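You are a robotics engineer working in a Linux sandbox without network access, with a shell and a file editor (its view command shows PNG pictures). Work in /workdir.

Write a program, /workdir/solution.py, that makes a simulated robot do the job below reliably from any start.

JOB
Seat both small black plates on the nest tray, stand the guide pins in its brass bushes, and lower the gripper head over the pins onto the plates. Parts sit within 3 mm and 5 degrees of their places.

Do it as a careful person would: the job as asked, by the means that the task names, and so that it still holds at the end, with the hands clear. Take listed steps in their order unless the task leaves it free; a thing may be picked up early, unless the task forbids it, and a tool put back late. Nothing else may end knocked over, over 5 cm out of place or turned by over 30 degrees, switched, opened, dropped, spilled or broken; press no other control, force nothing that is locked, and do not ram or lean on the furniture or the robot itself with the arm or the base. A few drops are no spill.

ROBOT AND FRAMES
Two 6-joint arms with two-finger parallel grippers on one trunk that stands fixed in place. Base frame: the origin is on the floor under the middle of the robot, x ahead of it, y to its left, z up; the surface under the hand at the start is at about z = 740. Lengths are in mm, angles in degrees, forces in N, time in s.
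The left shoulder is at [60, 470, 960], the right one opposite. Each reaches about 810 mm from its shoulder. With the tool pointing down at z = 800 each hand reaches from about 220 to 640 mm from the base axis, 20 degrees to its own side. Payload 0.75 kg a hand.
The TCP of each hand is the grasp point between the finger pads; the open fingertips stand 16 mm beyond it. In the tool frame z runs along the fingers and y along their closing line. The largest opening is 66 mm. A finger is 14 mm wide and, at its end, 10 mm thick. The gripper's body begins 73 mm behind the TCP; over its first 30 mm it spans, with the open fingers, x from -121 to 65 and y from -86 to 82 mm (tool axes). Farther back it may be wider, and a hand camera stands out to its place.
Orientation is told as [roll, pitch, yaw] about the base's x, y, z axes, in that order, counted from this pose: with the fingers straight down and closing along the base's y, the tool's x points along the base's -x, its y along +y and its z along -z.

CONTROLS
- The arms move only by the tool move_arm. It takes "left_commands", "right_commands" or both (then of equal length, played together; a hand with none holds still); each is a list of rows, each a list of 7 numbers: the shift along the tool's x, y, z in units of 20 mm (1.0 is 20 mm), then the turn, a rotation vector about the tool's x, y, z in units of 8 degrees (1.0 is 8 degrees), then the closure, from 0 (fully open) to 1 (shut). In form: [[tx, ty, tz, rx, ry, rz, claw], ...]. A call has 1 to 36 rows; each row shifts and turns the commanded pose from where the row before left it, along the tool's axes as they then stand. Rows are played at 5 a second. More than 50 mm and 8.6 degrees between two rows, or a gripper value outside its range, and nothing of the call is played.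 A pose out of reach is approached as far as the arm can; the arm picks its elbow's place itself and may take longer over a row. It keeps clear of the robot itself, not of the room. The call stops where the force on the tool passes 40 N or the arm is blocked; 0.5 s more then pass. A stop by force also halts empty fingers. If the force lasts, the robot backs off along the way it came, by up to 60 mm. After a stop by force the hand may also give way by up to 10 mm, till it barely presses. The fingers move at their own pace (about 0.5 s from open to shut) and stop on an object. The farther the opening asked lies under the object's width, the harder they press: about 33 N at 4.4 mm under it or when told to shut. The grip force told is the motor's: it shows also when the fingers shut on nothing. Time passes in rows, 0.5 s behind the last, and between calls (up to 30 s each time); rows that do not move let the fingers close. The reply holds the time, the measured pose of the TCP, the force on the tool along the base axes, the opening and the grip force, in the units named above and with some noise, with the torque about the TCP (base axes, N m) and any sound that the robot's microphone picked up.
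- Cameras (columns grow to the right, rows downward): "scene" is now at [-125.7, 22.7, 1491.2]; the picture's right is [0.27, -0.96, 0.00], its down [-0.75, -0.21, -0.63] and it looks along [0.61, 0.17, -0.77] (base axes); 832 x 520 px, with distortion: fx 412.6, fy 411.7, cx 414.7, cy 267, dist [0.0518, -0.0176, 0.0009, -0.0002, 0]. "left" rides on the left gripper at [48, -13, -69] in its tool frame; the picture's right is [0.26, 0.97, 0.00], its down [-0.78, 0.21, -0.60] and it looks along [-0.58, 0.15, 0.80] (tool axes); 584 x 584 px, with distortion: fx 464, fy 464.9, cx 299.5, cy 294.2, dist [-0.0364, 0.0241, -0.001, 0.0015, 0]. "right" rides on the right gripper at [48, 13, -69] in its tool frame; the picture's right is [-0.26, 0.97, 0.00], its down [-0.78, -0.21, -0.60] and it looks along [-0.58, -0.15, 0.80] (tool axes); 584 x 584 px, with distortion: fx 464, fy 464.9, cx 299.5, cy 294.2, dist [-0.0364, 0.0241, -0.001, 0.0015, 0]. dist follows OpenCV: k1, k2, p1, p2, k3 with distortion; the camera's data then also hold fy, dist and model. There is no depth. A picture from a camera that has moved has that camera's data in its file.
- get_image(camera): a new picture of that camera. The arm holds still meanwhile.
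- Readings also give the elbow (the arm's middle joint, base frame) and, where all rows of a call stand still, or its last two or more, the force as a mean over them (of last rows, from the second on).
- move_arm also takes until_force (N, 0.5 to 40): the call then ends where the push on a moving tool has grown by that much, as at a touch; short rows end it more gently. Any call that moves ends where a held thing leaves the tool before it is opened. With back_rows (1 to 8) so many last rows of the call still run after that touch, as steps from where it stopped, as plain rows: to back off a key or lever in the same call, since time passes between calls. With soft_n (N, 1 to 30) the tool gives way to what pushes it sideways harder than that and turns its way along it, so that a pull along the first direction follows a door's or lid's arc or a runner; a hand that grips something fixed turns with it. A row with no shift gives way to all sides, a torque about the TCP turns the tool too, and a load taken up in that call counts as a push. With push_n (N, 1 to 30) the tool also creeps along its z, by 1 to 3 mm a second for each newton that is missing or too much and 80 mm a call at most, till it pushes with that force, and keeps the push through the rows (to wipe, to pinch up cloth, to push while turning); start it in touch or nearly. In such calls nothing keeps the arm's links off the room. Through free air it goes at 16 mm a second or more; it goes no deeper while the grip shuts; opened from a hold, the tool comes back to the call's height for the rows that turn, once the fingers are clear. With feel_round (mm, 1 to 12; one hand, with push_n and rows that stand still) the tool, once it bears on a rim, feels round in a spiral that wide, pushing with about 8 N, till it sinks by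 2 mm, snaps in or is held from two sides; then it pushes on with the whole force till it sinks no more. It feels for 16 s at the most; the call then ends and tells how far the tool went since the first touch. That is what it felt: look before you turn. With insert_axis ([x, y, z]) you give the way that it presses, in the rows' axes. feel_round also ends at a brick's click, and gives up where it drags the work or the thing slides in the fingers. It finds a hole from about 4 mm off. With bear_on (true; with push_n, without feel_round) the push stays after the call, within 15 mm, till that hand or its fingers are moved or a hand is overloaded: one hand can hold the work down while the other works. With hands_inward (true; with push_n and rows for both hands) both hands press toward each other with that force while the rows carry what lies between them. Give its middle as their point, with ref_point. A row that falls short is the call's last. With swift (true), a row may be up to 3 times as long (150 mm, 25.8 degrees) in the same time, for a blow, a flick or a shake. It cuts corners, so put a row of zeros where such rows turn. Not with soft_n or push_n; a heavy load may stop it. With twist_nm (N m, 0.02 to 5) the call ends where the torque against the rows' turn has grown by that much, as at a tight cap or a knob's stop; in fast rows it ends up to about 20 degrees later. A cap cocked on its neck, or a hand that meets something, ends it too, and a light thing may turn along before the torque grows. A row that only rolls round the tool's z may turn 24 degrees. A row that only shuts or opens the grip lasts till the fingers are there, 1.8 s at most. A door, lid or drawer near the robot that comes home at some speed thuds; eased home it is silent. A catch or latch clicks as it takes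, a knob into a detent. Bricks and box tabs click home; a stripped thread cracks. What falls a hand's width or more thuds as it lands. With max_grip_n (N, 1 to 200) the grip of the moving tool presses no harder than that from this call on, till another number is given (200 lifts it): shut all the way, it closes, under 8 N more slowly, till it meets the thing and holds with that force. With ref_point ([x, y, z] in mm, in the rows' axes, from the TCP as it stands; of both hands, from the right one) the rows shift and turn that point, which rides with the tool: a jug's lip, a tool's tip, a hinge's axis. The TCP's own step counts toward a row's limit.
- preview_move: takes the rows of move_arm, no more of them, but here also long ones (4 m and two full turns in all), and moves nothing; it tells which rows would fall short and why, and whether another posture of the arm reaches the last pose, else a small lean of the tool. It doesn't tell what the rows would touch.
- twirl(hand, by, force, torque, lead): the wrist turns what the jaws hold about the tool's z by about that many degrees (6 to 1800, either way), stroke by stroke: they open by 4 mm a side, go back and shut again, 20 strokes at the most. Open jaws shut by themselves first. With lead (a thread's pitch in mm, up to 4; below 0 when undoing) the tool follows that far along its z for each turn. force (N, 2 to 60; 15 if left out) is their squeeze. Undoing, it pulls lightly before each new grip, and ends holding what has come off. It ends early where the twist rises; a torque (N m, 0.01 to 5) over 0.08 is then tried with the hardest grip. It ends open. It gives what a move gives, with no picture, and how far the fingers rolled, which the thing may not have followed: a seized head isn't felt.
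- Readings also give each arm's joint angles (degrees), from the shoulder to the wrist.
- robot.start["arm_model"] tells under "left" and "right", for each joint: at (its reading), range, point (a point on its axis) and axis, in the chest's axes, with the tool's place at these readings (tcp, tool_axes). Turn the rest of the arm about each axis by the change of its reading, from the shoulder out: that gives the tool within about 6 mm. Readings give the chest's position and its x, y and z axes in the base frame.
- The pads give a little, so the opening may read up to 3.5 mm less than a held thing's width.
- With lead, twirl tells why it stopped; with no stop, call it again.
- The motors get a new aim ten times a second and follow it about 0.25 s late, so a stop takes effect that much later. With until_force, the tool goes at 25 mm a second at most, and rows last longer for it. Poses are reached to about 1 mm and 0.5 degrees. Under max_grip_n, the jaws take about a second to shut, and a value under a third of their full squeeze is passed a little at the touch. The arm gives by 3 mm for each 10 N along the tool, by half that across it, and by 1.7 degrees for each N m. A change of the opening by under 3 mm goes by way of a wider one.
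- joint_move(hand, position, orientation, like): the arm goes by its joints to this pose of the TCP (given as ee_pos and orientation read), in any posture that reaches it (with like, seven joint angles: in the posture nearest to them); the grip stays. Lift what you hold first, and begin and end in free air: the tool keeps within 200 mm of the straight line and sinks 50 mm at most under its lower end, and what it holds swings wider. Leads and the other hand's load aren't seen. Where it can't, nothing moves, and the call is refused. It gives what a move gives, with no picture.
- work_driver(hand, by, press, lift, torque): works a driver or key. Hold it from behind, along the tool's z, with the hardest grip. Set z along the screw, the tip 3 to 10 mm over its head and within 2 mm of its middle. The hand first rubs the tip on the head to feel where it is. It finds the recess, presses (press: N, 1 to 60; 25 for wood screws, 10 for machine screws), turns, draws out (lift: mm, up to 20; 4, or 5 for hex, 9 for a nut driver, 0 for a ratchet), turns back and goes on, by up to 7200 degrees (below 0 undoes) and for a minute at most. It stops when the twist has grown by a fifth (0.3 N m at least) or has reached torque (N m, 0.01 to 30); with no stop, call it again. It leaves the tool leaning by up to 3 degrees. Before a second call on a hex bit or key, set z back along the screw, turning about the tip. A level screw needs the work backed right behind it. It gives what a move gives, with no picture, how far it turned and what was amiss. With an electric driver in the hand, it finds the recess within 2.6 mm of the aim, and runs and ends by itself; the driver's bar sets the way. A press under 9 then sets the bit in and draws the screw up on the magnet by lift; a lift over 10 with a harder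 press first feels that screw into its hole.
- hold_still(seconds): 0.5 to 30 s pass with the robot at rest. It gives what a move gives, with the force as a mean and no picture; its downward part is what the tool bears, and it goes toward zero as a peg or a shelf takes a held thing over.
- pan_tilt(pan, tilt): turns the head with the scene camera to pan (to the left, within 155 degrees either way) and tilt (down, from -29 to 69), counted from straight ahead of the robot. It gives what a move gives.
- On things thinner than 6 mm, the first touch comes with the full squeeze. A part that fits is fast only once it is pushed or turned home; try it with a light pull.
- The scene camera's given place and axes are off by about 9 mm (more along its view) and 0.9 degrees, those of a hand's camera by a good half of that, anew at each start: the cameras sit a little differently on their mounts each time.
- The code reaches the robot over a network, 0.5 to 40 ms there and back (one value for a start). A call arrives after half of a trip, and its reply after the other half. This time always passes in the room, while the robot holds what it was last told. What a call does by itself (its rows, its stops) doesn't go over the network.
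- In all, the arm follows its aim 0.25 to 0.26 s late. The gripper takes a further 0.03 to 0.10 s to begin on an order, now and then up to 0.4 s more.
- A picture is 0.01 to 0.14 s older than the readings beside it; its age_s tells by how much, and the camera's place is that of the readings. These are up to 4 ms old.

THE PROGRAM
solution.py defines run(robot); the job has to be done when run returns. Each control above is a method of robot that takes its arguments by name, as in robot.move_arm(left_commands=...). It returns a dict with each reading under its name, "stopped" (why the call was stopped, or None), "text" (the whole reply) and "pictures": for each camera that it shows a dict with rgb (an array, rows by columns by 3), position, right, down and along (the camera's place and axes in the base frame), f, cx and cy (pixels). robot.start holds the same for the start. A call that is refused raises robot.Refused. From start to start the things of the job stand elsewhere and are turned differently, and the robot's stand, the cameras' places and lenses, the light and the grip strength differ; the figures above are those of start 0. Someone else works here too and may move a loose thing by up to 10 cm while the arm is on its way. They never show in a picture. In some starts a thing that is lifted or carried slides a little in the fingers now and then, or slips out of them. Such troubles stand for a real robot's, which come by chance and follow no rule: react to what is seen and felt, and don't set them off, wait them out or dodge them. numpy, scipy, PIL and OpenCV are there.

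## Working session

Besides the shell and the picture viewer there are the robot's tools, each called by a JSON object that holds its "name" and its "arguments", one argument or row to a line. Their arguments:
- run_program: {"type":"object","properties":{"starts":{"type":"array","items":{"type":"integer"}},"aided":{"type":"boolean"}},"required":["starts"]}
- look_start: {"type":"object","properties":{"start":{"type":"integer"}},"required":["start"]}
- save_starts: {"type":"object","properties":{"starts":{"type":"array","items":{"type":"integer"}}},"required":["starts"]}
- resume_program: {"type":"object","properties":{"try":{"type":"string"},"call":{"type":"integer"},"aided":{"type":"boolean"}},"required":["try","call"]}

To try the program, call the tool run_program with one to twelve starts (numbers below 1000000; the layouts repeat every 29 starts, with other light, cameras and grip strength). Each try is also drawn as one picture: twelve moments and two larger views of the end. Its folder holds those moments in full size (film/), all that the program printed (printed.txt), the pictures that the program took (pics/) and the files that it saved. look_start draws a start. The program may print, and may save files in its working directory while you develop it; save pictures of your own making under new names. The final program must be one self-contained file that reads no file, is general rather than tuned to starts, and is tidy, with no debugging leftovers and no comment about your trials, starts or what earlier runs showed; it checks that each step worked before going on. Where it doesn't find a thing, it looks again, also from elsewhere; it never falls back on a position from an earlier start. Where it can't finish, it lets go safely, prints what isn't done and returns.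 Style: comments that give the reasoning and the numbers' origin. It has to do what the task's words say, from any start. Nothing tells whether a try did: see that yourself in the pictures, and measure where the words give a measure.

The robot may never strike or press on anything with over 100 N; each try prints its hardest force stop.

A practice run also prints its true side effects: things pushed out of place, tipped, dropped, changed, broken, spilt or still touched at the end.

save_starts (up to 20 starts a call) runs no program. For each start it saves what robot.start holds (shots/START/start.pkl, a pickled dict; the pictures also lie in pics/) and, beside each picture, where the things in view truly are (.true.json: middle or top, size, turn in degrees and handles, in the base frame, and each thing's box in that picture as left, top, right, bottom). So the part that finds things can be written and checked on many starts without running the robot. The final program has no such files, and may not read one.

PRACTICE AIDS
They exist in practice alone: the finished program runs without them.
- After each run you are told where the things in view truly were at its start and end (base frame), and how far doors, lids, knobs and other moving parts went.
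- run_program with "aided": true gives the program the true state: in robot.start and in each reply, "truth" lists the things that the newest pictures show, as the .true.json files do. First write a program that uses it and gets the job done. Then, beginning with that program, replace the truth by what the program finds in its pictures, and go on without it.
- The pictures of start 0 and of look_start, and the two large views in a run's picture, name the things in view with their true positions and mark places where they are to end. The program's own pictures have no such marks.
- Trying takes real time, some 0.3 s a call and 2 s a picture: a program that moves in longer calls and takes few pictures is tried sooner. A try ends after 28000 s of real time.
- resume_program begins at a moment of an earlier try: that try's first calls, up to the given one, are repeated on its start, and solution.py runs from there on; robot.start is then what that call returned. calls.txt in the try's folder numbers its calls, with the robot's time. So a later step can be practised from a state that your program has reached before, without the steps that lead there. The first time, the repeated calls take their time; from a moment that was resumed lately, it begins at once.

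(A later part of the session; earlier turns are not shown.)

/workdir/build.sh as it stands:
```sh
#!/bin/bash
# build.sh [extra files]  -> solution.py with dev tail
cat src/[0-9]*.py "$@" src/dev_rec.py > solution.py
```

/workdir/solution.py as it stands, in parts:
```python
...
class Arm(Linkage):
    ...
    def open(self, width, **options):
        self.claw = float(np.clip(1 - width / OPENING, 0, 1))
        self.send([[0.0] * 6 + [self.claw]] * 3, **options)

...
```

```bash
cd /workdir && cat src/35_plan.py src/40_cell.py
```

```text
# ---------------------------------------------------------------- choosing a grip, a hand and a way

LIFT = 45.0  # how far a thing goes straight up: out of its hole, and over its neighbours
REGRIP = 6.0  # what it counts, beside the costs of grips and stances, to put a thing down and take it anew


class Grip:
    """A way to hold a shape: the tool's pose in its frame, the width between the pads, and a cost.

    A rough grip only serves to fetch a thing that no good one can reach.
    """

    def __init__(self, shape, T, width, cost=0.0, rough=False):
        self.shape, self.pose, self.width, self.cost, self.rough = shape, T, width, cost, rough
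        self.load = Thing(shape, inverse(T))
        points = self.load.cloud
        between = (np.abs(points[:, :2]) < (20, 45)).all(1)
        self.overlap = FINGERTIP + 5 - points[between, 2].min(initial=FINGERTIP)  # back so far, the tips are clear of it
        self.approach = self.overlap + 35  # and from here the hand has a last look

    def fits(self):
        hand = np.vstack([HAND_POINTS, finger_points(self.width + 8)])
        return all(self.shape.distance(carry(self.pose @ shift(0, 0, -back), hand)) > 1.5 for back in (0, 10, 20, 30))


def tips_at(point, axes, depth=0.0):
    """The tool's pose with the middle of the fingertips at point, or by depth past it."""
    return shift(point) @ axes @ shift(0, 0, depth - FINGERTIP)


def tips_down_to(along, height, lean, skew=0):
    """The same for a hand that leans along x, with the pads' lower corner at a height."""
    tilt = np.radians(lean)
    return tips_at((along + PAD * np.tan(tilt), 0, height + PAD * abs(np.sin(tilt))), tool_axes(skew, lean))


def askew(width, skew, overlap=2 * PAD):
    """The opening that it takes to hold something of this width at an angle, where the pads overlap it by so much."""
    return width / np.cos(np.radians(skew)) + overlap * abs(np.tan(np.radians(skew)))


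def plate_grips():
    """Across the plate, down to its underside, or past that where there is room.

    Far off the hand has to lean the way that the arm points, and so may have to take a plate askew.
    A plate that is propped up by one side is taken with both fingertips down at the lower one.
    """
    for lean, along, height in itertools.product((0, 12, 24, 34, 43, -12, -24, -33, -40), range(-32, 33, 16), (0.5, -4, 2.5)):
        yield Grip(PLATE, tips_down_to(along, height, lean), 46, (lean / 25) ** 2 + (along / 20) ** 2 + max(height + 1, 0) ** 2 / 8)
    for lean, along, skew in itertools.product((24, 34, 43, -33, -40), range(-32, 33, 8), (-24, -16, -8, 8, 16, 24)):
        cost = 4 + (lean / 25) ** 2 + (along / 20) ** 2 + (skew / 8) ** 2
        yield Grip(PLATE, tips_down_to(along, 0.5, lean, skew), askew(46, skew), cost, True)
    for lean, along, skew, roll in itertools.product((0, 24, 34, 43, -33), (-28, 0, 28), (-20, 0, 20), (-30, -20, -10, 10, 20, 30)):
        T = shift(0, 0, 4) @ turn(roll, 0, 0) @ tips_down_to(along, -3 - 23 * abs(np.sin(np.radians(roll))), lean, skew)
        yield Grip(PLATE, T, askew(46, skew), 8 + (lean / 25) ** 2 + (along / 20) ** 2 + (skew / 8) ** 2 + (roll / 10) ** 2, True)


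def pin_grips():
    """From above and deep, which holds it in line. Only a pin that lies is taken at a slant by the very tips."""
    for lean, height in itertools.product((0, 12, 24, 36, -12, -24, -36), (48, 62, 76)):
        yield Grip(PIN, tips_at((0, 0, height), tool_axes(0, lean), 14), 12, (lean / 25) ** 2 + (height - 48) / 14)
    for lean in (50, 60, 70, 90, -50, -60, -70, -90):
        yield Grip(PIN, tips_at((0, 0, 52), tool_axes(0, lean), 1), 12, 3 + (lean / 40) ** 2)


def head_grips():
    """By its block: across the beam or, as is needed to stand it up when it lies on its side, along the beam.

    Far off it is taken by its knob, from any side. If it lies there, the hand leans along the beam and
    takes it from knob to beam, above the hoses, or at worst by a bush or by the beam's edge.
    """
    for lean in (0, 12, 24, 34, 44, -12, -24, -34, -44):
        yield Grip(HEAD, tips_at((0, 0, GRIP_Z), tool_axes(0, lean), 12), 40, (lean / 25) ** 2)
    for lean in (0, 15, 30, 45, 52, 60, 75, 90, -15, -30, -45, -52, -60, -75, -90):
        yield Grip(HEAD, tips_at((0, 0, GRIP_Z + 7), tool_axes(90, lean), 10), 44, 1 + (lean / 40) ** 2)
    for lean in (105, 120, 130, -105, -120, -130):
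        yield Grip(HEAD, tips_at((0, 0, GRIP_Z + 7), tool_axes(90, lean), 2), 44, (lean / 45) ** 2, True)
    for spin, lean in itertools.product(range(0, 180, 20), (20, 30, 40, -20, -30, -40)):
        yield Grip(HEAD, turn(0, 0, spin) @ tips_down_to(-3 * np.sign(lean), 82, lean), 34, 12 + (lean / 30) ** 2, True)
    for side, lean in itertools.product((turn(90, 0, 0), turn(-90, 0, 0)), (0, 15, 30, 38, 45, 50, -15, -30, -38, -45)):
        yield Grip(HEAD, shift(0, 0, 62.4) @ side @ tips_down_to(0, 3, lean), 57, 3 + (lean / 30) ** 2, True)
        for skew in (-24, -16, -8, 0, 8, 16, 24):
            T = shift(0, 0, 43.8) @ side @ tips_down_to(-(BUSH_Y - 5) * np.sign(lean or 1), -11, lean, skew)
            yield Grip(HEAD, T, askew(20, skew), 25 + (lean / 30) ** 2 + (skew / 12) ** 2, True)
        for skew, height in itertools.product((-32, -24, -16, 16, 24, 32), (14, 17)):
            T = shift(0, 0, 37.8) @ side @ shift(-60 * np.sign(lean or 1), 0, height) @ tool_axes(skew, lean)
            yield Grip(HEAD, T, askew(8, skew, 34), 20 + height + (lean / 30) ** 2 + (skew / 12) ** 2, True)


GRIPS = {shape: list(filter(Grip.fits, grips))
         for shape, grips in ((PLATE, plate_grips()), (PIN, pin_grips()), (HEAD, head_grips()))}
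GRIPS[PLATE] += [Grip(PLATE, FLIP @ grip.pose, grip.width, grip.cost, True) for grip in GRIPS[PLATE]]
# No hand can turn a plate over by itself. It is stood on its end, 15 degrees past upright, and topples the rest of the way.
TOPPLING = shift(-46, 0, 0) @ turn(0, -75, 0) @ shift(46, 0, 0)
# The turns that leave a shape as it is.
SYMMETRIES = {PLATE: [turn(0, 0, 0), turn(0, 0, 180)], HEAD: [turn(0, 0, 0), turn(0, 0, 180)],
              PIN: [end @ turn(0, 0, spin) for end in (np.eye(4), shift(0, 0, PIN_LENGTH) @ turn(180, 0, 0))
                    for spin in range(0, 360, 15)]}
# Room beside each finger, and beside that to the next thing, with what each pair costs.
FINGER_ROOM = [(8, 6, 0.0), (6, 4, 0.5), (4.5, 2, 1.5), (3.5, 0, 4.0)]


class Stance:
    """An arm that holds a thing at one pose in one grip, as it is picked up or put down."""

    def __init__(self, arm, grip, T, opening, cost):
        self.arm, self.grip, self.pose, self.opening, self.cost = arm, grip, T, opening, cost
        self.final = False  # whether the pose is the thing's place in the job


def stance(arm, grip, T, relief):
    """The stance, if the hand can come in along its fingers and go straight up from there; else None."""
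    tool = T @ grip.pose
    if tool[2, 2] > -0.3:
        return None
    path = []
    for back, up in ((0, 0), (grip.approach, 0), (0, LIFT), (0, 1.5 * LIFT)):
        path.append(arm.solve(pose(tool[:3, :3], tool[:3, 3] - back * tool[:3, 2] + up * UP)))
        if path[-1] is None or np.abs(path[-1] - path[0]).max() > 50:
            return None
    for beside, margin, cost in FINGER_ROOM:
        opening = min(grip.width + 2 * beside, OPENING)
        if relief.clearance(carry(tool, finger_points(opening)), margin) > -1:  # the tips may brush what it lies on
            break
    else:
        return None
    body = min(relief.clearance(arm_points(arm, q, HAND_POINTS), 8) for q in path[:2])
    # A stretched arm is less exact, a straight wrist has to swing round, and no joint should be near its end.
    least, most = np.min(path, 0), np.abs(path).max(0)
    strain = [(45 - least[2]) / 10, (35 - least[4]) / 10, (most[1] - 64) / 3, (most[5] - 145) / 15, (most[3] - 50) / 30,
              (20 - body) / 12, (arm.moment(path[0], grip.load) - 1.1) / 0.08]
    return Stance(arm, grip, T, opening, cost + np.sum(np.maximum(strain, 0) ** 2)) if body > 5 else None


def stances(T, relief, holds):
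    """For each hold (an arm and a grip) that works on a thing at T, its best stance."""
    best = {}
    for arm, grip in holds:
        options = [stance(arm, grip, T @ same, relief) for same in SYMMETRIES[grip.shape]]
        if any(options):
            best[arm, grip] = min(filter(None, options), key=lambda option: option.cost)
    return best


class Plan:
    """The cheapest way to bring a shape to a goal, with new grips on the way where no one grip serves both ends."""

    def __init__(self, shape, goal, arms, others, tray):
        self.shape, self.goal, self.others, self.tray = shape, goal, others, tray
        self.relief = Relief(others, furniture(tray))
        self.holds = list(itertools.product(arms, GRIPS[shape]))
        self.direct = True  # whether the thing may go straight to the goal

    def free_spots(self):
        """Poses where the thing can be left: on the bench, or a plate also across the tray's bosses or the rest's ribs."""
        props = Relief([thing for thing in self.others if self.shape is PLATE and thing.shape in (TRAY, REST)])
        rests = {PLATE: [resting(PLATE, 4)], PIN: [resting(PIN, 6, 0, 90)],
                 HEAD: [resting(HEAD, 45.4), resting(HEAD, 20, 90), resting(HEAD, 20, -90)]}[self.shape]
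        for x, y, yaw, rest in itertools.product(range(-32, 300, 32), range(-256, 161, 32), range(0, 180, 30), rests):
            T = shift(*self.tray.pose[:2, 3] + (x, y), 0) @ turn(0, 0, yaw) @ rest
            rim, points = carry(T, self.shape.points), carry(T, self.shape.cloud)
            ground = props.under(rim, 0)
            borne = rim[ground > ground.max() - 0.5] - carry(T, self.shape.middle)
            firm = ground.max() == TABLE or all((borne @ about_z(a)[:, 0]).max() > 13 for a in np.arange(0, 6.3, 0.2))
            points[:, 2] = ground.max() + np.maximum(points[:, 2] - TABLE - 10, 0)  # what overhangs does so by 10 mm
            if firm and points[:, 0].min() > self.tray.pose[0, 3] - 85 and self.relief.clearance(points, 10) > -0.5:
                yield shift(0, 0, ground.max() - TABLE) @ T

    def spots(self):
        """The free spots, cheapest first, each after what it costs to get from there to the goal."""
        holds = [hold for hold in self.holds if not hold[1].rough][::3 if self.shape is PLATE else 1]  # enough to judge by
        onward = {hold: put.cost for hold, put in stances(self.goal, self.relief, holds).items()}
        tables = [(T, stances(T, self.relief, holds)) for T in self.free_spots()]
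        for _ in range(2):
            costs = [REGRIP + gap(T, self.goal)[0] / 300
                     + min((hold[1].cost + pick.cost + onward.get(hold, np.inf) for hold, pick in table.items()), default=np.inf)
                     for T, table in tables]
            for cost, (_, table) in zip(costs, tables):
                for hold, put in table.items():
                    onward[hold] = min(onward.get(hold, np.inf), put.cost + cost)
        return sorted(((cost, T) for cost, (T, _) in zip(costs, tables) if cost < np.inf), key=lambda spot: spot[0])

    def put(self, hold, limit=np.inf, regrip=True, drops=(0,)):
        """The best stance to put the thing down in, with the cost of all that follows; None if none is under limit.

        Where the fingertips would meet the bench first, it may be let go from a small height.
        """
        best = stances(self.goal, self.relief, [hold]).get(hold) if self.direct and not hold[1].rough else None
        if best:
            best.final, limit = True, min(limit, best.cost)
        spots = self.spots if regrip and limit > REGRIP + 1 else []
        if self.shape is PLATE and hold[1].pose[2, 2] > 0:  # it is held upside down
            spots = [(cost, T @ same @ TOPPLING) for cost, T in spots if T[2, 3] < TABLE + 1 for same in SYMMETRIES[PLATE]]
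        for (cost, T), drop in itertools.product(spots, drops):
            if cost >= limit:
                break
            put = stances(shift(drop * UP) @ T, self.relief, [hold]).get(hold)
            if put and put.cost + cost + drop / 2 < limit:
                best, limit = put, put.cost + cost + drop / 2
                best.cost, best.pose = limit, shift(-drop * UP) @ put.pose
        return best if best and best.cost <= limit else None

    def pick(self, T, shunned=(), regrip=True):
        """The cost of the whole way from the pose T, and the stance to pick the thing up in, if it can be unlike the shunned.

        Where no whole way is in sight, any stance will do: the thing can then be set down in the open.
        """
        picks = list(stances(T, self.relief, self.holds).values())
        for pick in picks:
            pick.cost += 3 * sum(max(gap(pick.pose @ pick.grip.pose, tool)) < 20 for tool in shunned)
        picks.sort(key=lambda pick: pick.grip.cost + pick.cost)
        least, best = np.inf, picks[0] if picks else None
        for further in (False, True) if regrip else (False,):
            for pick in picks:
                cost = pick.grip.cost + pick.cost
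                put = self.put((pick.arm, pick.grip), least - cost, further) if cost < least else None
                if put:
                    least, best = cost + put.cost, pick
        return least, best


# ---------------------------------------------------------------- looking, and calibrating on the tray

# Out to the sides, where an idle arm is out of the other's way and of the scene camera's.
PARKED = {"left": shift(330, 520, 1020) @ tool_axes(10), "right": shift(330, -520, 1020) @ tool_axes(-10)}
# Things may have been moved unseen, so an empty hand travels above the tallest of them, a standing pin.
HEADROOM = 120.0
# The tray is seen from these sides: azimuth from the arm's own, lean, distance.
TRAY_VIEWS = [(-140, -30, 300), (-35, -5, 210), (0, 20, 250), (35, 10, 420), (70, -20, 330), (140, -35, 360)]
# From the tray's middle: spots whose views overlap on the mat behind and to the right of it.
SURVEY_SPOTS = {"left": [(130, 50), (300, 40), (280, -60), (150, -140), (30, -200)],
                "right": [(230, -140), (230, -260), (110, -300), (0, -280)]}
WORK_AREA = np.array([(-90, -460, -4), (440, 220, 96)])
COUNTS = {HEAD: 1, PLATE: 2, CASE: 2, BLOCK: 1, REST: 1, STAND: 1, PIN: 2}
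# The share of its edges that a thing shows at least where it truly is. A pin mirrors what is round it.
FAIR_SCORE = {PLATE: 0.7, PIN: 0.45, HEAD: 0.62, **{shape: 0.65 for shape in (CASE, BLOCK, REST, STAND)}}


class Cell:
    """The robot, and what it knows of the bench."""

    def __init__(self, robot):
        self.robot = robot
        self.arms = {side: Arm(robot, side) for side in SHOULDER}
        self.tray, self.things = None, []
        self.doubted = []  # things that weren't there when a hand came close

    def relief(self, without=None):
        return Relief(self.others(without), furniture(self.tray))

    def nearest_arm(self, spot):
        return self.arms["left" if spot[1] > 0 else "right"]

    def picture(self, arm):
        arm.rest()
        view = View(self.robot.get_image(camera=arm.side)["pictures"][arm.side], np.eye(4))
        view.arm, view.reading, view.width = arm, arm.reading, arm.width
        return self.aim(view)

    @staticmethod
    def aim(view):
        """Give a hand's view its camera pose and finger mask from the arm's present calibration."""
        view.camera = view.arm.eye(view.reading)
        view.uncover()
        for finger in fingers(view.width)[0].solids:
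            view.cover(carry(inverse(view.arm.mount), finger.corners))
        return view

    def travel(self, arm, goal):
        """Move a hand to a pose by a free way. A load is carried low, so that it can't fall far."""
        for other in self.arms.values():
            if other is not arm and gap(other.tool, PARKED[other.side])[0] > 80 and goal is not PARKED[arm.side]:
                self.travel(other, PARKED[other.side])
        end, relief, floor = arm.solve(goal, slack=8), self.relief(), 0 if arm.load else HEADROOM
        way = end is not None and (Ways(arm, relief).route(end, floor) or Ways(arm, relief, MOST_MOMENT).route(end, floor))
        if not way:
            raise Mishap("the %s arm finds no free way" % arm.side)
        for q in way:
            if not arm.swing(q):
                raise Mishap("the %s arm was stopped on its way: %s" % (arm.side, arm.reply["stopped"]))

    def viewpoint(self, arm, target, distance, azimuth, lean):
        """The free tool pose nearest to these wishes that shows target clear of the fingers."""
        relief, cloud = self.relief(), np.vstack([HAND_POINTS, finger_points(OPENING)])
        sight = carry(pose(arm.mount[:3, :3]), unit(np.array([0, -0.22, 1])))
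        azimuth += heading(target - SHOULDER[arm.side])
        wishes = itertools.product(range(-180, 180, 10), range(-45, 46, 5), (1, 1.2, 1.5, 1.9))
        for spin, tilt, far in sorted(wishes, key=lambda w: 0.3 * abs(w[0]) + abs(w[1] - lean) + 100 * w[2]):
            axes = tool_axes(azimuth + spin, tilt)
            T = shift(target - carry(axes, arm.mount[:3, 3] + sight * distance * far)) @ axes
            q = arm.solve(T)
            if q is not None and abs(q[3]) < 60 and q[2] > 32 and relief.clearance(arm_points(arm, q, cloud), 24, HEADROOM) > 25:
                return T
        return None

    def look(self, arm, target, distance, azimuth=0.0, lean=-10.0):
        """A list with the hand's view of target; empty if it can't be seen from anywhere."""
        T = self.viewpoint(arm, np.array(target, float), distance, azimuth, lean)
        if T is None:
            return []
        self.travel(arm, T)
        return [self.picture(arm)]

    def find_tray(self):
        """Find the tray roughly with the scene camera, which is up to 3 cm off on the bench."""
        for pan, tilt in ((3, 50), (20, 55), (-15, 55), (10, 42)):
            self.robot.pan_tilt(pan=pan, tilt=tilt)
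            shot = self.robot.get_image(camera="scene")["pictures"]["scene"]
            axes = Rotation.from_matrix(np.array([shot["right"], shot["down"], shot["along"]]).T).as_matrix()
            view = View(shot, pose(axes, shot["position"]))
            edges = EdgeMap([view], (220, -300, TABLE - 12), (620, 400, TABLE + 52))
            guesses = edges.search(TRAY, [shift(0, 0, TABLE + dz) for dz in (-16, 0, 16)], 5, yaws=(-90, 90))
            best = max((refine(guess, [view], (4, 2.5), (15, 15, 15, 2, 2, 5)) for guess in guesses),
                       key=lambda thing: thing.score)
            if best.score > 0.55:
                eye, middle = view.camera[:3, 3], best.middle
                place = eye + (middle - eye) * (TABLE + TRAY.middle[2] - eye[2]) / (middle[2] - eye[2])
                self.tray = Thing(TRAY, shift(*place[:2], TABLE) @ turn(0, 0, heading(best.pose[:3, 0])))
                return
        raise GiveUp("the nest tray was not found")

    def sight_tray(self, view):
        """The camera's pose in the tray's frame, and its covariance; None if the tray doesn't show well."""
        middle, yaw = self.tray.middle, heading(self.tray.pose[:3, 0])
        edges = EdgeMap([view], middle - (70, 70, 45), middle + (70, 70, 65))
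        guesses = edges.search(TRAY, [shift(0, 0, TABLE + dz) for dz in range(-40, 41, 8)], 3, (yaw - 10, yaw + 12))
        fits = [refine(guess, [view], (12, 6, 3, 2), (20, 20, 20, 5, 5, 5)) for guess in guesses]
        best = max(fits, key=lambda thing: thing.score, default=None)
        if best is None or best.score < 0.7 or best.support < 150:
            return None
        _, covariance = fit(TRAY, [view], lambda x: [inverse(view.camera @ nudge(x)) @ best.pose],
                            (20, 20, 20, 5, 5, 5), (2,))
        return inverse(best.pose) @ view.camera, covariance

    def sight_fingers(self, arm, views):
        """The camera's mount as the open fingers show it, and its covariance."""
        bare = [copy.copy(view) for view in views]
        for view in bare:
            view.uncover()
        shape = fingers(np.mean([view.width for view in views]))[1]
        x, covariance = fit(shape, bare, lambda x: [inverse(arm.mount @ nudge(x))] * len(bare),
                            (4, 4, 4, 0.5, 0.5, 0.5), (20, 10, 5, 2.5))
        return arm.mount @ nudge(x), covariance

    def adjust(self, sightings, mounts):
        """Solve for the arms' errors and the tray's pose, which lies flat on the bench."""
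        spread = np.r_[20, 20, 0.3, 0.02, 0.02, 2, Linkage.ERRORS, Linkage.ERRORS]
        noise = np.diag([0.4, 0.4, 0.4, 0.08, 0.08, 0.08]) ** 2  # readings come in tenths of a degree
        level = shift(*self.tray.pose[:2, 3], TABLE) @ turn(0, 0, heading(self.tray.pose[:3, 0]))

        def weighed(seen, covariance, expected):
            miss = np.linalg.solve(np.linalg.cholesky(covariance + noise), numbers(inverse(seen) @ expected))
            return miss / (1 + miss @ miss / 25) ** 0.35  # a sighting that is far out counts little

        def misses(x):
            self.tray = Thing(TRAY, level @ nudge(x[:6]))
            for arm, errors in zip(self.arms.values(), x[6:].reshape(2, -1)):
                arm.tune(errors)
            return np.concatenate(
                [weighed(self.tray.pose @ camera, covariance, arm.eye(reading))
                 for arm, reading, camera, covariance in sightings]
                + [weighed(*mounts[arm], arm.mount) for arm in mounts] + [x / spread])

        guess = np.concatenate([np.zeros(6)] + [arm.errors for arm in self.arms.values()])
        misses(least_squares(misses, guess, x_scale=spread, ftol=1e-4).x)

    def calibrate(self):
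        """See the tray from several sides with each hand. Returns the views."""
        views, sightings, mounts = [], [], {}
        for arm in self.arms.values():
            own, seen = [], 0
            for attempt, (azimuth, lean, distance) in enumerate(TRAY_VIEWS * 2):
                if attempt >= len(TRAY_VIEWS) and seen >= 5:
                    break
                for view in self.look(arm, self.tray.middle, distance, azimuth + 20 * (attempt // 6), lean):
                    own.append(view)
                    sighting = self.sight_tray(view)
                    if sighting:
                        seen += 1
                        sightings.append((arm, view.reading, *sighting))
                        self.adjust(sightings, mounts)
            if seen < 3:
                raise GiveUp("the %s hand's camera doesn't see the tray well enough" % arm.side)
            mounts[arm] = self.sight_fingers(arm, own)
            self.adjust(sightings, mounts)
            views += own + self.overlook(arm)
        return [self.aim(view) for view in views]

    def overlook(self, arm, azimuth=0.0):
        """Views of the work area on the arm's side.

        The camera looks ahead of the fingers, so far spots are seen steeply only with the hand turned round.
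        """
        views = []
        for i, spot in enumerate(SURVEY_SPOTS[arm.side]):
            target = self.tray.pose[:3, 3] + (*spot, 0)
            far = np.linalg.norm((target - SHOULDER[arm.side])[:2]) > 560
            views += self.look(arm, target, 370, azimuth + (-1) ** i * (150 if far else 25), -35 if far else -15)
        return views

    def of(self, shape):
        return [thing for thing in self.things if thing.shape is shape]

    def others(self, thing):
        return [other for other in self.things + [self.tray] if other is not thing]

    def survey(self, views, least):
        """Bring the list of things up to date: check the known ones in these views, and seek the rest.

        A part has to score at least so much.
        """
        for thing in list(self.things):
            best = showing(thing, views)
            if best:
                there = refine(thing, best, (3, 2), (1, 1, 1, 0.7, 0.7, 1), self.others(thing))
                near = refine(thing, best, (8, 4, 2), (3, 3, 2, 2, 2, 3), self.others(thing))
                note('  check', thing.shape.name, there.score, near.score, near.support, numbers(inverse(thing.pose) @ near.pose))  # DEV
                if near.support > 40 and max(there.score, near.score) < FAIR_SCORE[thing.shape] - 0.1:
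                    self.things.remove(thing)
                elif near.support > 40 and near.score > there.score + 0.15:
                    thing.pose = grounded(near).pose
        edges = EdgeMap(views, *(self.tray.pose[:3, 3] + WORK_AREA))
        for thing in self.others(None):
            edges.erase(thing)
        for rests in (RESTS, ODD_RESTS):
            for shape in [shape for shape in COUNTS if shape in rests]:
                while len(self.of(shape)) < COUNTS[shape]:
                    found = self.find_at_home(shape, views) or find(shape, rests[shape], edges, views, self.others(None),
                                                                    self.doubted, least if shape in PLACES else FAIR_SCORE[shape])
                    if found is None:
                        break
                    note('  found', shape.name, found.score, found.middle, numbers(found.pose)[3:], truth(shape.name, found.middle))  # DEV
                    self.things.append(grounded(found))
                    edges.erase(found)

    def find_at_home(self, shape, views):
        """A part not yet known that is in its place on the tray, or a pin in the block; else None."""
        homes = [self.tray.pose @ place for place in PLACES.get(shape, ())]
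        homes += [block.pose @ hole for block in self.of(BLOCK) for hole in HOLES if shape is PIN]
        for home in homes:
            part = Thing(shape, home)
            if showing(part, views) and all(np.linalg.norm(part.middle - known.middle) > 15 for known in self.of(shape)):
                part = refine(part, showing(part, views), (4, 2), (1, 1, 1, 1, 1, 1), self.others(None))
                note('  home?', shape.name, part.score, part.support, part.middle)  # DEV
                if part.score > FAIR_SCORE[shape]:
                    return part
        return None

    def missing(self):
        return [shape.name for shape in PLACES if len(self.of(shape)) < COUNTS[shape]]

    def search(self, views):
        """Survey these views, and as long as a part is missing look the whole bench over from new sides.

        The more views there are, the less chance a mistaken find has, so the less is asked of a true one.
        """
        self.survey(views, 0.75)
        for azimuth, least in ((0, 0.68), (60, 0.63), (-60, 0.58)):
            if self.missing():
                for arm in self.arms.values():
                    views = views + self.look(arm, self.tray.middle, 380, azimuth) + self.overlook(arm, azimuth + 15)
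                self.survey(views, least)

    def look_round(self, arm, spot):
        """Find out anew what lies round a spot on the bench."""
        spot = (*spot[:2], TABLE + 20)
        self.search([view for azimuth, lean in ((-35, -15), (35, -15), (150, -30))
                     for view in self.look(arm, spot, 340, azimuth, lean)])
```

```bash
cd /workdir && cat src/50_job.py src/dev_rec.py exp_drop.py
```

```text
# ---------------------------------------------------------------- picking up and putting down

# How far over its place a part is lined up: just clear of the boss, the bush or the pins' tops. A pin is first
# lined up higher, in case it has slid down unseen, and the head once more before it lands, as it has 3 mm of play.
ENTRY = {PLATE: (7.0,), PIN: (48.0, 25.0), HEAD: (42.0, 6.0)}
# How much higher it arrives, since it may have slid down in the fingers on the way.
SPARE = {PLATE: 12.0, PIN: 8.0, HEAD: 22.0}
# How far it may be from its place when it is let go, and how far afterwards: sideways, in height and in tilt.
# A plate that isn't over its boss rides 1 mm high or more; a pin or the head that has entered slides on by itself.
ENTERED = {PLATE: (1.3, 0.7), PIN: (3.5, 8.0), HEAD: (1.5, 4.0)}
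SEATED = {PLATE: (1.6, 1.2, 1.2), PIN: (2.8, 5.0, 3.5), HEAD: (2.4, 2.5, 2.0)}
# How far round a part that has landed on a rim feels for its place.
FEEL = {PLATE: 4.0, PIN: 9.0, HEAD: 5.0}
MOST_STEPS = 60  # the job takes ten without troubles


def sits(thing, goal):
    """Whether a part is in the place goal, whichever way round."""
    sideways, height, tilt = SEATED[thing.shape]
    off = thing.middle - carry(goal, thing.shape.middle)
    axis, upright = (2, abs(thing.pose[2, 2])) if thing.shape is PIN else (0, thing.pose[2, 2])
    return (np.linalg.norm(off[:2]) < sideways and abs(off[2]) < height and upright > np.cos(np.radians(tilt))
            and abs(thing.pose[:3, axis] @ goal[:3, axis]) > np.cos(np.radians(4)))


def squared(T):
    """A thing's pose in the tool frame, turned about the TCP till it lies flat against the pads."""
    across = max([*T[:3, :3].T, *-T[:3, :3].T], key=lambda axis: axis[1])
    return turn(unit(np.cross(across, (0, 1, 0))) * angle(across, np.array([0, 1, 0]))) @ T


class Job(Cell):
    """Brings the parts to their places."""

    def __init__(self, robot):
        super().__init__(robot)
        self.busy, self.plan, self.stuck = self.arms["left"], None, 0
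        self.tried, self.shunned = [], []  # tool poses of all picks so far, and of those that led to trouble

    def goals(self, shape):
        return [self.tray.pose @ place for place in PLACES[shape]]

    def placed(self, thing):
        return any(sits(thing, goal) for goal in self.goals(thing.shape))

    def vacant(self, shape):
        return [goal for goal in self.goals(shape) if not any(sits(thing, goal) for thing in self.of(shape))]

    def in_the_way(self, thing, T):
        """A part that would lie on the thing, or in it, at the pose T; else None."""
        points = carry(T, thing.shape.cloud)
        for other in [other for shape in PLACES for other in self.of(shape) if other is not thing]:
            if not self.placed(other):
                top = Relief([other]).under(points, 0)
                if (top > np.maximum(points[:, 2].max() + 3, TABLE + 1)).any() or (
                        T is not thing.pose and (top > np.maximum(points[:, 2] + 3, TABLE + 1)).any()):
                    return other
            elif other.shape is HEAD and np.linalg.norm(points.mean(0) - self.tray.middle) < 110:
                return other
        return None

    def choose(self, shape):
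        """The next thing to take for this step of the job, and the stance for it. Sets the plan."""
        loose, goals = [thing for thing in self.of(shape) if not self.placed(thing)], self.vacant(shape)
        if not loose:
            raise GiveUp("a %s can't be found" % shape.name)
        snap(self)  # DEV
        plans = {(thing, i): Plan(shape, goal, self.arms.values(), self.others(thing), self.tray)
                 for thing in loose for i, goal in enumerate(goals)}
        blocked = {(thing, i): self.in_the_way(thing, thing.pose) or self.in_the_way(thing, goals[i]) for thing, i in plans}
        costs = {move: min(plan.pick(move[0].pose, regrip=False)[0], 3 * REGRIP) for move, plan in plans.items()}

        def urgency(move):
            """Pair things and places for the least cost in all. The harder goes first, while the tray is free to regrip on."""
            rest = sum(cost for other, cost in costs.items() if other[0] is not move[0] and other[1] != move[1])
            return round(costs[move] + rest, 3), -costs[move]

        for thing, i in sorted([move for move in plans if not blocked[move]], key=urgency):
            self.plan = plans[thing, i]
            cost, pick = self.plan.pick(thing.pose, self.shunned)
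            note('PLAN', shape.name, i, cost, pick and (pick.arm.side, round(pick.grip.width), round(angle((pick.pose @ pick.grip.pose)[:3, 2], -UP)), pick.opening))  # DEV
            if pick:
                return thing, pick
        for thing in filter(None, blocked.values()):
            self.plan = Plan(thing.shape, self.goals(thing.shape)[0], self.arms.values(), self.others(thing), self.tray)
            self.plan.direct = False
            pick = self.plan.pick(thing.pose, self.shunned)[1]
            note('CLEAR', thing.shape.name, bool(pick))  # DEV
            if pick:
                return thing, pick
        for thing in loose:  # it may have been seen wrongly, so seek it anew
            self.things.remove(thing)
            self.look_round(self.nearest_arm(thing.middle), thing.middle)
        self.stuck += 1
        raise (GiveUp if self.stuck > 2 else Mishap)("no hand can bring the %s to its place" % shape.name)

    def in_block(self, pin, view):
        """A pin that stands in the block, placed by the block's edges, as it mirrors what is round it; else None."""
        for block, hole in itertools.product(self.of(BLOCK), HOLES):
            if pin.shape is PIN and np.linalg.norm(carry(block.pose @ hole, PIN.middle) - pin.middle) < 10:
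                seen = refine(block, [view], (12, 6, 3, 2), (2, 2, 1, 0.3, 0.3, 1), self.others(block))
                upright = pose(aimed(pin.pose, pin.pose[2, 2] * UP)[:3, :3]) @ shift(-PIN.middle)
                if seen.score > FAIR_SCORE[BLOCK]:
                    return Thing(PIN, shift(carry(seen.pose @ hole, PIN.middle)) @ upright, seen.score)
        return None

    def sight(self, arm, thing, T):
        """The thing as the hand sees it near the pose T. That also makes up for the arm's error in this posture."""
        view = self.picture(arm)
        seen = self.in_block(Thing(thing.shape, T), view) or either_way_up(
            Thing(thing.shape, T), [view], (16, 8, 4, 2), (3, 3, 1.5, 1.5, 1.5, 3), self.others(thing))
        keep('hover', view, [seen]); note('hover', thing.shape.name, seen.score, seen.support, 'moved', seen.middle - carry(T, thing.shape.middle), truth(thing.shape.name, seen.middle))  # DEV
        if seen.score < FAIR_SCORE[thing.shape]:
            self.things.remove(thing)
            self.doubted.append(thing)
            raise Mishap("the %s is no longer where it was" % thing.shape.name)
        return seen

    def pick(self, thing, stance):
        """Take a thing up, unless it turns out to lie otherwise than the stance was made for."""
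        arm, grip, shape = stance.arm, stance.grip, thing.shape
        self.busy = arm
        self.tried.append(stance.pose @ grip.pose)
        arm.open(stance.opening)
        self.travel(arm, stance.pose @ grip.pose @ shift(0, 0, -grip.approach))
        seen = self.sight(arm, thing, stance.pose)
        tool = seen.pose @ grip.pose
        if gap(tool, stance.pose @ grip.pose)[0] > 6:
            thing.pose = grounded(seen).pose
            return
        near = tool @ shift(0, 0, -grip.overlap)
        arm.line(near)
        arm.settle(near, tolerance=1.2, tries=4)
        if arm.sink(tool) and (arm.tool[2, 3] > tool[2, 3] + 1 or np.linalg.norm(arm.miss(arm.q, tool, (0, 0, 0))) > 1.5):
            arm.correct(tool, (0, 0, 0), until_force=TOUCH)
        note('down', arm.miss(arm.q, tool, (0, 0, 0)) / MISS_WEIGHTS, arm.force)  # DEV
        try:
            seen = self.sight(arm, thing, seen.pose)  # someone may have moved it meanwhile
            off = arm.tool[:3, 3] - (seen.pose @ grip.pose)[:3, 3]
            if np.linalg.norm(off) < 7 and off[2] < 3.5:
                arm.open(0)
            note('shut', arm.width, off, arm.force)  # DEV
            if not (5 if grip.rough else grip.width - 4) < arm.width < grip.width + 2.5:
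                raise Mishap("the fingers didn't get hold of the %s" % shape.name)
        except Mishap:
            arm.open(stance.opening)
            arm.withdraw(grip.approach)
            raise
        self.things.remove(thing)
        arm.load, arm.holding = Thing(shape, inverse(arm.tool) @ seen.pose), arm.width
        arm.load.pose[1, 3] -= (arm.load.pose @ grip.pose)[1, 3]  # the pads have brought it to their middle
        height = arm.tool[2, 3]
        note('moment', '%.3f' % arm.moment(arm.q, arm.load))  # DEV
        if arm.moment(arm.q, arm.load) > SURE_MOMENT + 0.03:
            for up in (0, LIFT, 1.6 * LIFT):
                arm.lift(height + up)
                if self.haul(arm, stance):
                    return
        arm.lift(height + LIFT)

    def haul(self, arm, stance):
        """Draw a load that is too far out for the shoulder in along the bench, and let go. Returns whether there was a way."""
        self.check_load(arm)
        way = Ways(arm, self.relief()).haul()
        if way:
            aside, begin, end = way
            note('HAUL', aside[0] - arm.q[0], begin[:3, 3] - arm.tool[:3, 3], end[:3, 3] - begin[:3, 3], '%.3f' % arm.moment(arm.solve(end, slack=8), arm.load))  # DEV
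            if not (arm.swing(aside, step=20) and arm.line(begin, step=5) and arm.line(end, step=5)):
                raise Mishap("the %s caught on something" % arm.load.shape.name)
            note('hauled', arm.miss(arm.q, end, (0, 0, 0)) / MISS_WEIGHTS, arm.force)  # DEV
            self.check_load(arm)
            self.release(arm, Stance(arm, stance.grip, levelled(Thing(arm.load.shape, arm.tool @ arm.load.pose)), stance.opening, 0))
        return bool(way)

    def check_load(self, arm):
        """Measure how the load lies in the fingers, as it may have slid. Returns the view."""
        view = self.picture(arm)
        if arm.lost():
            raise Mishap("the %s slipped out of the fingers" % arm.load.shape.name)
        own = view.at(arm.mount)
        own.uncover()
        hand, shape = [Thing(fingers(arm.width)[0], np.eye(4))], arm.load.shape

        # A pin's edges are too faint to overrule the pose that it was gripped in, or to show a slide along its axis.
        def fitted(T):
            spread = (1, 0.5, 1, 0.5, 1.5, 0.5) if shape is PIN else (4, 0.8, 4, 1.5, 5, 1.5)
            return refine(Thing(shape, T), [own], (24, 12, 6, 3), spread, hand)

        seen = fitted(arm.load.pose)
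        first = seen.score  # DEV
        if shape is not PIN and seen.score < max(arm.load.score - 0.06, FAIR_SCORE[shape] + 0.1):
            down = unit(arm.tool[2, :3] * (-1, 0, -1))
            guesses = [shift(slide * down) @ shift(0, 0, 8) @ turn(0, tilt, 0) @ shift(0, 0, -8) @ T
                       for T in (arm.load.pose, squared(arm.load.pose)) for tilt in (0, 10, -10, 22, -22, 36, -36)
                       for slide in ((0, 6) if shape is PLATE else (0, 8, 16, 26, 38))]
            best = max(map(fitted, guesses), key=lambda thing: thing.score)
            seen = best if best.score > seen.score + 0.04 else seen
        keep('held', own, [seen]); note('held', first, seen.score, seen.support, 'w', arm.width, numbers(seen.pose @ inverse(arm.load.pose)), carry(arm.tool, seen.middle), truth(seen.shape.name, carry(arm.tool, seen.middle)))  # DEV
        arm.load = seen
        return view

    def deliver(self, arm):
        """Carry the load to its goal or to a spot for a new grip, as it now lies in the fingers."""
        self.check_load(arm)
        shape = arm.load.shape
        rough = shape is not PIN and (arm.load.score < FAIR_SCORE[shape] or gap(arm.load.pose, squared(arm.load.pose))[1] > 5)
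        stance = self.plan.put((arm, Grip(shape, inverse(arm.load.pose), arm.width + 2, rough=rough)), drops=(0, 4))
        if stance is None:
            self.set_down(arm)
            raise Mishap("the %s couldn't be brought to its place as it was held" % shape.name)
        note('PUT', stance.final, stance.cost, stance.opening, carry(stance.pose, shape.middle) - self.tray.pose[:3, 3])  # DEV
        heights = ENTRY[shape] if stance.final else (8.0,)
        above = shift((heights[0] + SPARE[shape]) * UP) @ stance.pose @ stance.grip.pose
        self.travel(arm, above)
        for _ in range(3):
            view = self.check_load(arm)
            if max(gap(arm.load.pose @ stance.grip.pose, np.eye(4))) > 5:
                return
            goal = self.tray_error(view, [Thing(shape, arm.tool @ arm.load.pose)]) @ stance.pose
            if self.lower(arm, goal, heights, stance.final):
                return self.release(arm, stance)
            arm.lift(above[2, 3])
        self.plan.direct = False
        raise Mishap("the %s doesn't go in" % shape.name)

    def tray_error(self, view, also=()):
        """What turns a true pose near the tray into the one at which this view has it."""
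        tray = refine(self.tray, [view], (12, 6, 3, 2), (1.5, 1.5, 1.5, 0.3, 0.3, 0.3), self.things + list(also))
        keep('tray', view, [tray, *also]); note('tray', tray.score, tray.support, numbers(inverse(self.tray.pose) @ tray.pose))  # DEV
        return tray.pose @ inverse(self.tray.pose) if tray.score > 0.6 and tray.support > 50 else np.eye(4)

    def lower(self, arm, goal, heights, final):
        """Let the load down onto a pose, lining it up at these heights. Returns whether it has got there."""
        shape, tool = arm.load.shape, goal @ inverse(arm.load.pose)
        ends = carry(arm.load.pose, [(0, 0, 0), (0, 0, PIN_LENGTH if shape is PIN else 0)])
        foot = min(ends, key=lambda end: carry(tool, end)[2])
        sideways, height = ENTERED[shape] if final else (np.inf, 8.0)
        arm.line(shift(heights[0] * UP) @ tool, step=10)
        for begin, end in [*zip(heights, heights[1:])] + [(heights[-1], -3.0)] * 3:
            arm.settle(shift(begin * UP) @ tool, foot)
            note('near', arm.miss(arm.q, tool, foot) / MISS_WEIGHTS, arm.force)  # DEV
            arm.sink(shift(end * UP) @ tool, foot)
            off = carry(arm.tool, foot) - carry(tool, foot)
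            aside, enough = np.linalg.norm(off[:2]), end + 6 if end > 0 else height
            note('down', arm.miss(arm.q, tool, foot) / MISS_WEIGHTS, arm.force)  # DEV
            if final and off[2] > enough and aside < sideways and not arm.lost():  # in line, yet on a rim
                caught = arm.feel(FEEL[shape])
                off = carry(arm.tool, foot) - carry(tool, foot)
                aside = np.linalg.norm(off[:2]) - FEEL[shape] / 2
                note('FELT', arm.miss(arm.q, tool, foot) / MISS_WEIGHTS, arm.force)  # DEV
                if shape is PIN and caught and aside < sideways:  # its height tells nothing if it has slid
                    return not arm.lost()
            if arm.lost() or off[2] > enough and (aside < sideways or end > 0):
                return False
            if end < 0 and aside < sideways:
                return True
        return False

    def release(self, arm, stance):
        """Let go, back away, and see where the thing has come to rest."""
        shape = arm.load.shape
        arm.open(stance.opening)
        arm.load = None
        self.things.append(Thing(shape, stance.pose))
        arm.withdraw(stance.grip.approach)
        view = self.picture(arm)
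        thing, view = self.things[-1], view.at(inverse(self.tray_error(view)) @ view.camera)
        seen = refine(thing, [view], (16, 8, 4, 2), (2, 2, 3, 1.5, 1.5, 3), self.others(thing))
        keep('after', view, [seen]); note('after', seen.score, seen.support, seen.middle - thing.middle, 'tilt', angle(seen.pose[:3, 2], stance.pose[:3, 2]), sits(seen, stance.pose), truth(shape.name, seen.middle))  # DEV
        if not (stance.final and sits(seen, stance.pose)):
            thing.pose = grounded(seen).pose
        if seen.score < FAIR_SCORE[shape]:
            raise Mishap("the %s isn't where it was put" % shape.name)

    def set_down(self, arm):
        """Put the load down just as it is held: on the nearest free part of the bench, or else where it is."""
        relief = self.relief()
        low = shift(0, 0, TABLE - carry(arm.tool, arm.cloud)[:, 2].min()) @ arm.tool
        spots = [shift(*(spot - low[:3, 3])[:2]) @ low for spot in self.tray.middle + lattice((-30, -260, 0), (260, 160, 0), 20)]
        for T in sorted(spots, key=lambda T: gap(T, low)[0]):
            if relief.clearance(carry(T, arm.cloud), 20) > -0.5 and all(arm.solve(shift(z * UP) @ T) is not None for z in (0, 30)):
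                with contextlib.suppress(Mishap):
                    self.travel(arm, shift(30 * UP) @ T)
                break
        path = [arm.q]  # the shoulder alone can lower the hand from any posture
        while relief.clearance(carry(arm.forward(path[-1]), arm.cloud), 0) > -3 and len(path) < 100:
            path.append(path[-1] + (0, 0.4, 0, 0, -0.4, 0))
        arm.play(path, until_force=TOUCH)
        arm.open(min(arm.width + 16, OPENING))
        arm.load = None
        arm.withdraw(60)

    def recover(self, again):
        """Get clear after a mishap and look at what it has done. If it has happened again, begin with a new grip."""
        arm = self.busy
        arm.rest()
        if arm.lost():
            arm.load = None
        if arm.load and again:
            self.set_down(arm)
        if arm.load:
            arm.lift(arm.tool[2, 3] + 20)
        else:
            spot = arm.tool[:3, 3]
            arm.lift(spot[2] + 20)
            arm.open(OPENING)
            self.look_round(arm, spot)

    def undone(self):
        return [shape for shape in PLACES if self.vacant(shape)]

    def work(self):
        """Do the steps in their order, each time the first that isn't done, till a last look finds all in place."""
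        trouble, troubles = None, collections.Counter()
        for _ in range(MOST_STEPS):
            try:
                if trouble:
                    self.recover(troubles[trouble] % 2 == 0)
                    trouble = None
                if self.busy.load:
                    self.deliver(self.busy)
                elif self.undone():
                    self.pick(*self.choose(self.undone()[0]))
                else:
                    self.busy.open(OPENING)
                    self.look_round(self.busy, self.tray.middle)
                    if not self.undone():
                        return
            except (Mishap, self.robot.Refused) as mishap:
                print("Trouble: %s." % mishap)
                note('MISHAP', str(mishap))  # DEV
                trouble = str(mishap)
                troubles[trouble] += 1
                self.shunned += self.tried[-1:]
                if troubles[trouble] > 6:
                    break
        raise GiveUp("too much has gone wrong")

    def clear_away(self):
        """Set down what is still held, and take the hands out of the way."""
        if self.busy.load:
            self.set_down(self.busy)
        for arm in self.arms.values():
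            self.travel(arm, PARKED[arm.side])


def run(robot):
    job = Job(robot)
    try:
        for arm in job.arms.values():
            arm.swing(arm.solve(PARKED[arm.side]))
        job.find_tray()
        job.search(job.calibrate())
        job.work()
        print("The plates are seated, the pins stand in the bushes, and the head rests on the plates.")
    except (GiveUp, Mishap, robot.Refused) as reason:
        undone = job.undone() if job.tray else PLACES
        print("Stopped because %s. Not in place: %s." % (reason, ", ".join(shape.name for shape in undone)))
    try:
        if job.tray:
            job.clear_away()
    except (Mishap, robot.Refused) as reason:
        print("The hands aren't parked: %s." % reason)


# ---- DEV ONLY
import pickle as _pickle, time as _time, traceback as _tb
np.set_printoptions(suppress=True,precision=1,linewidth=170)
_R=[None]; _EV=[]; _CELL=[]
_init=Cell.__init__
def _i(s,*a): _init(s,*a); _CELL.append(s)
Cell.__init__=_i
def note(*a):
    with open('log.txt','a') as f: print('[%d]'%(len(_R[0].log)-1 if _R[0] else 0),*[('%.2f'%x if isinstance(x,(float,np.floating)) else x) for x in a],file=f)
def keep(tag,view,things):
    "remember a view with the things fitted in it"
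    _EV.append((tag,len(_R[0].log)-1,view.rgb,view.focal,view.centre,view.clear,view.camera,[(t.shape.name,t.pose) for t in things]))
_SN=[]
def snap(c): _SN.append((len(_R[0].log)-1,c.tray.pose,[(t.shape.name,t.pose) for t in c.things]))
def truth(name,near):
    for n,k,r in _R[0].log[::-1]:
        if 'truth' in r and (n=='get_image'):
            c=[t for t in r['truth'] if name in t['name'] and t['name']!='pin block' and 'centre' in t]
            if not c: return None
            t=min(c,key=lambda t:np.linalg.norm(np.array(t['centre'])-near)); return t['centre'],t['yaw'],t['tilt']
class Rec:
    def __init__(s,robot): s.r=robot; s.start=robot.start; s.Refused=robot.Refused; s.log=[('start',{},robot.start)]
    def __getattr__(s,n):
        def f(**k):
            r=getattr(s.r,n)(**k); s.log.append((n,k,r))
            if r.get('stopped'): note('STOPPED',r['stopped'][11:75])
            return r
        return f
_run=run
def run(robot):
    r=_R[0]=Rec(robot)
    try: _run(r)
    except Exception: note('CRASH',_tb.format_exc()); print('CRASH',_tb.format_exc()[-150:])
    if _CELL and _CELL[0].tray: _pickle.dump((_CELL[0].tray.pose,{s:a.errors for s,a in _CELL[0].arms.items()}),open('cal.pkl','wb'))
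    _pickle.dump(r.log,open('rec.pkl','wb')); _pickle.dump(_EV,open('ev.pkl','wb')); _pickle.dump(_SN,open('snap.pkl','wb'))
    print('calls',len(r.log),'pics',sum(l[0]=='get_image' for l in r.log),'cpu',round(_time.process_time()))


# ---- DEV: let go of things on the way now and then
DROPS={'plate':0.35,'pin':0.9,'head':0.4}
_swing=Arm.swing; _rng=[]; _seen=[]; _left={'plate':1,'pin':2,'head':1}
def swing(self,q,step=40.0):
    if not _rng: _rng.append(np.random.default_rng(int(abs(self.robot.start['left_ee_pos'][0])*10)+SEED))
    r=_rng[0]
    if self.load and _left[self.load.shape.name] and gap(self.tool,self.forward(q))[0]>60 and not any(h==self.holding for h in _seen[-1:]):
        _seen.append(self.holding)
        if r.random()<DROPS[self.load.shape.name]:
            _left[self.load.shape.name]-=1
            _swing(self,self.q+(q-self.q)*r.uniform(.1,.9)); note('DROP',self.load.shape.name,carry(self.tool,self.load.middle))
            self.open(min(self.width+8,66)); self.open(0); self.reply['stopped']='dropped'; return False
    return _swing(self,q,step)
Arm.swing=swing
SEED=0
```

```bash
cd /workdir && ./build.sh && python -c "import ast;ast.parse(open('solution.py').read())" && ls runs | tail -5
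```

```text
032_start3
032_start5
033_start0
033_start1
033_start2
```

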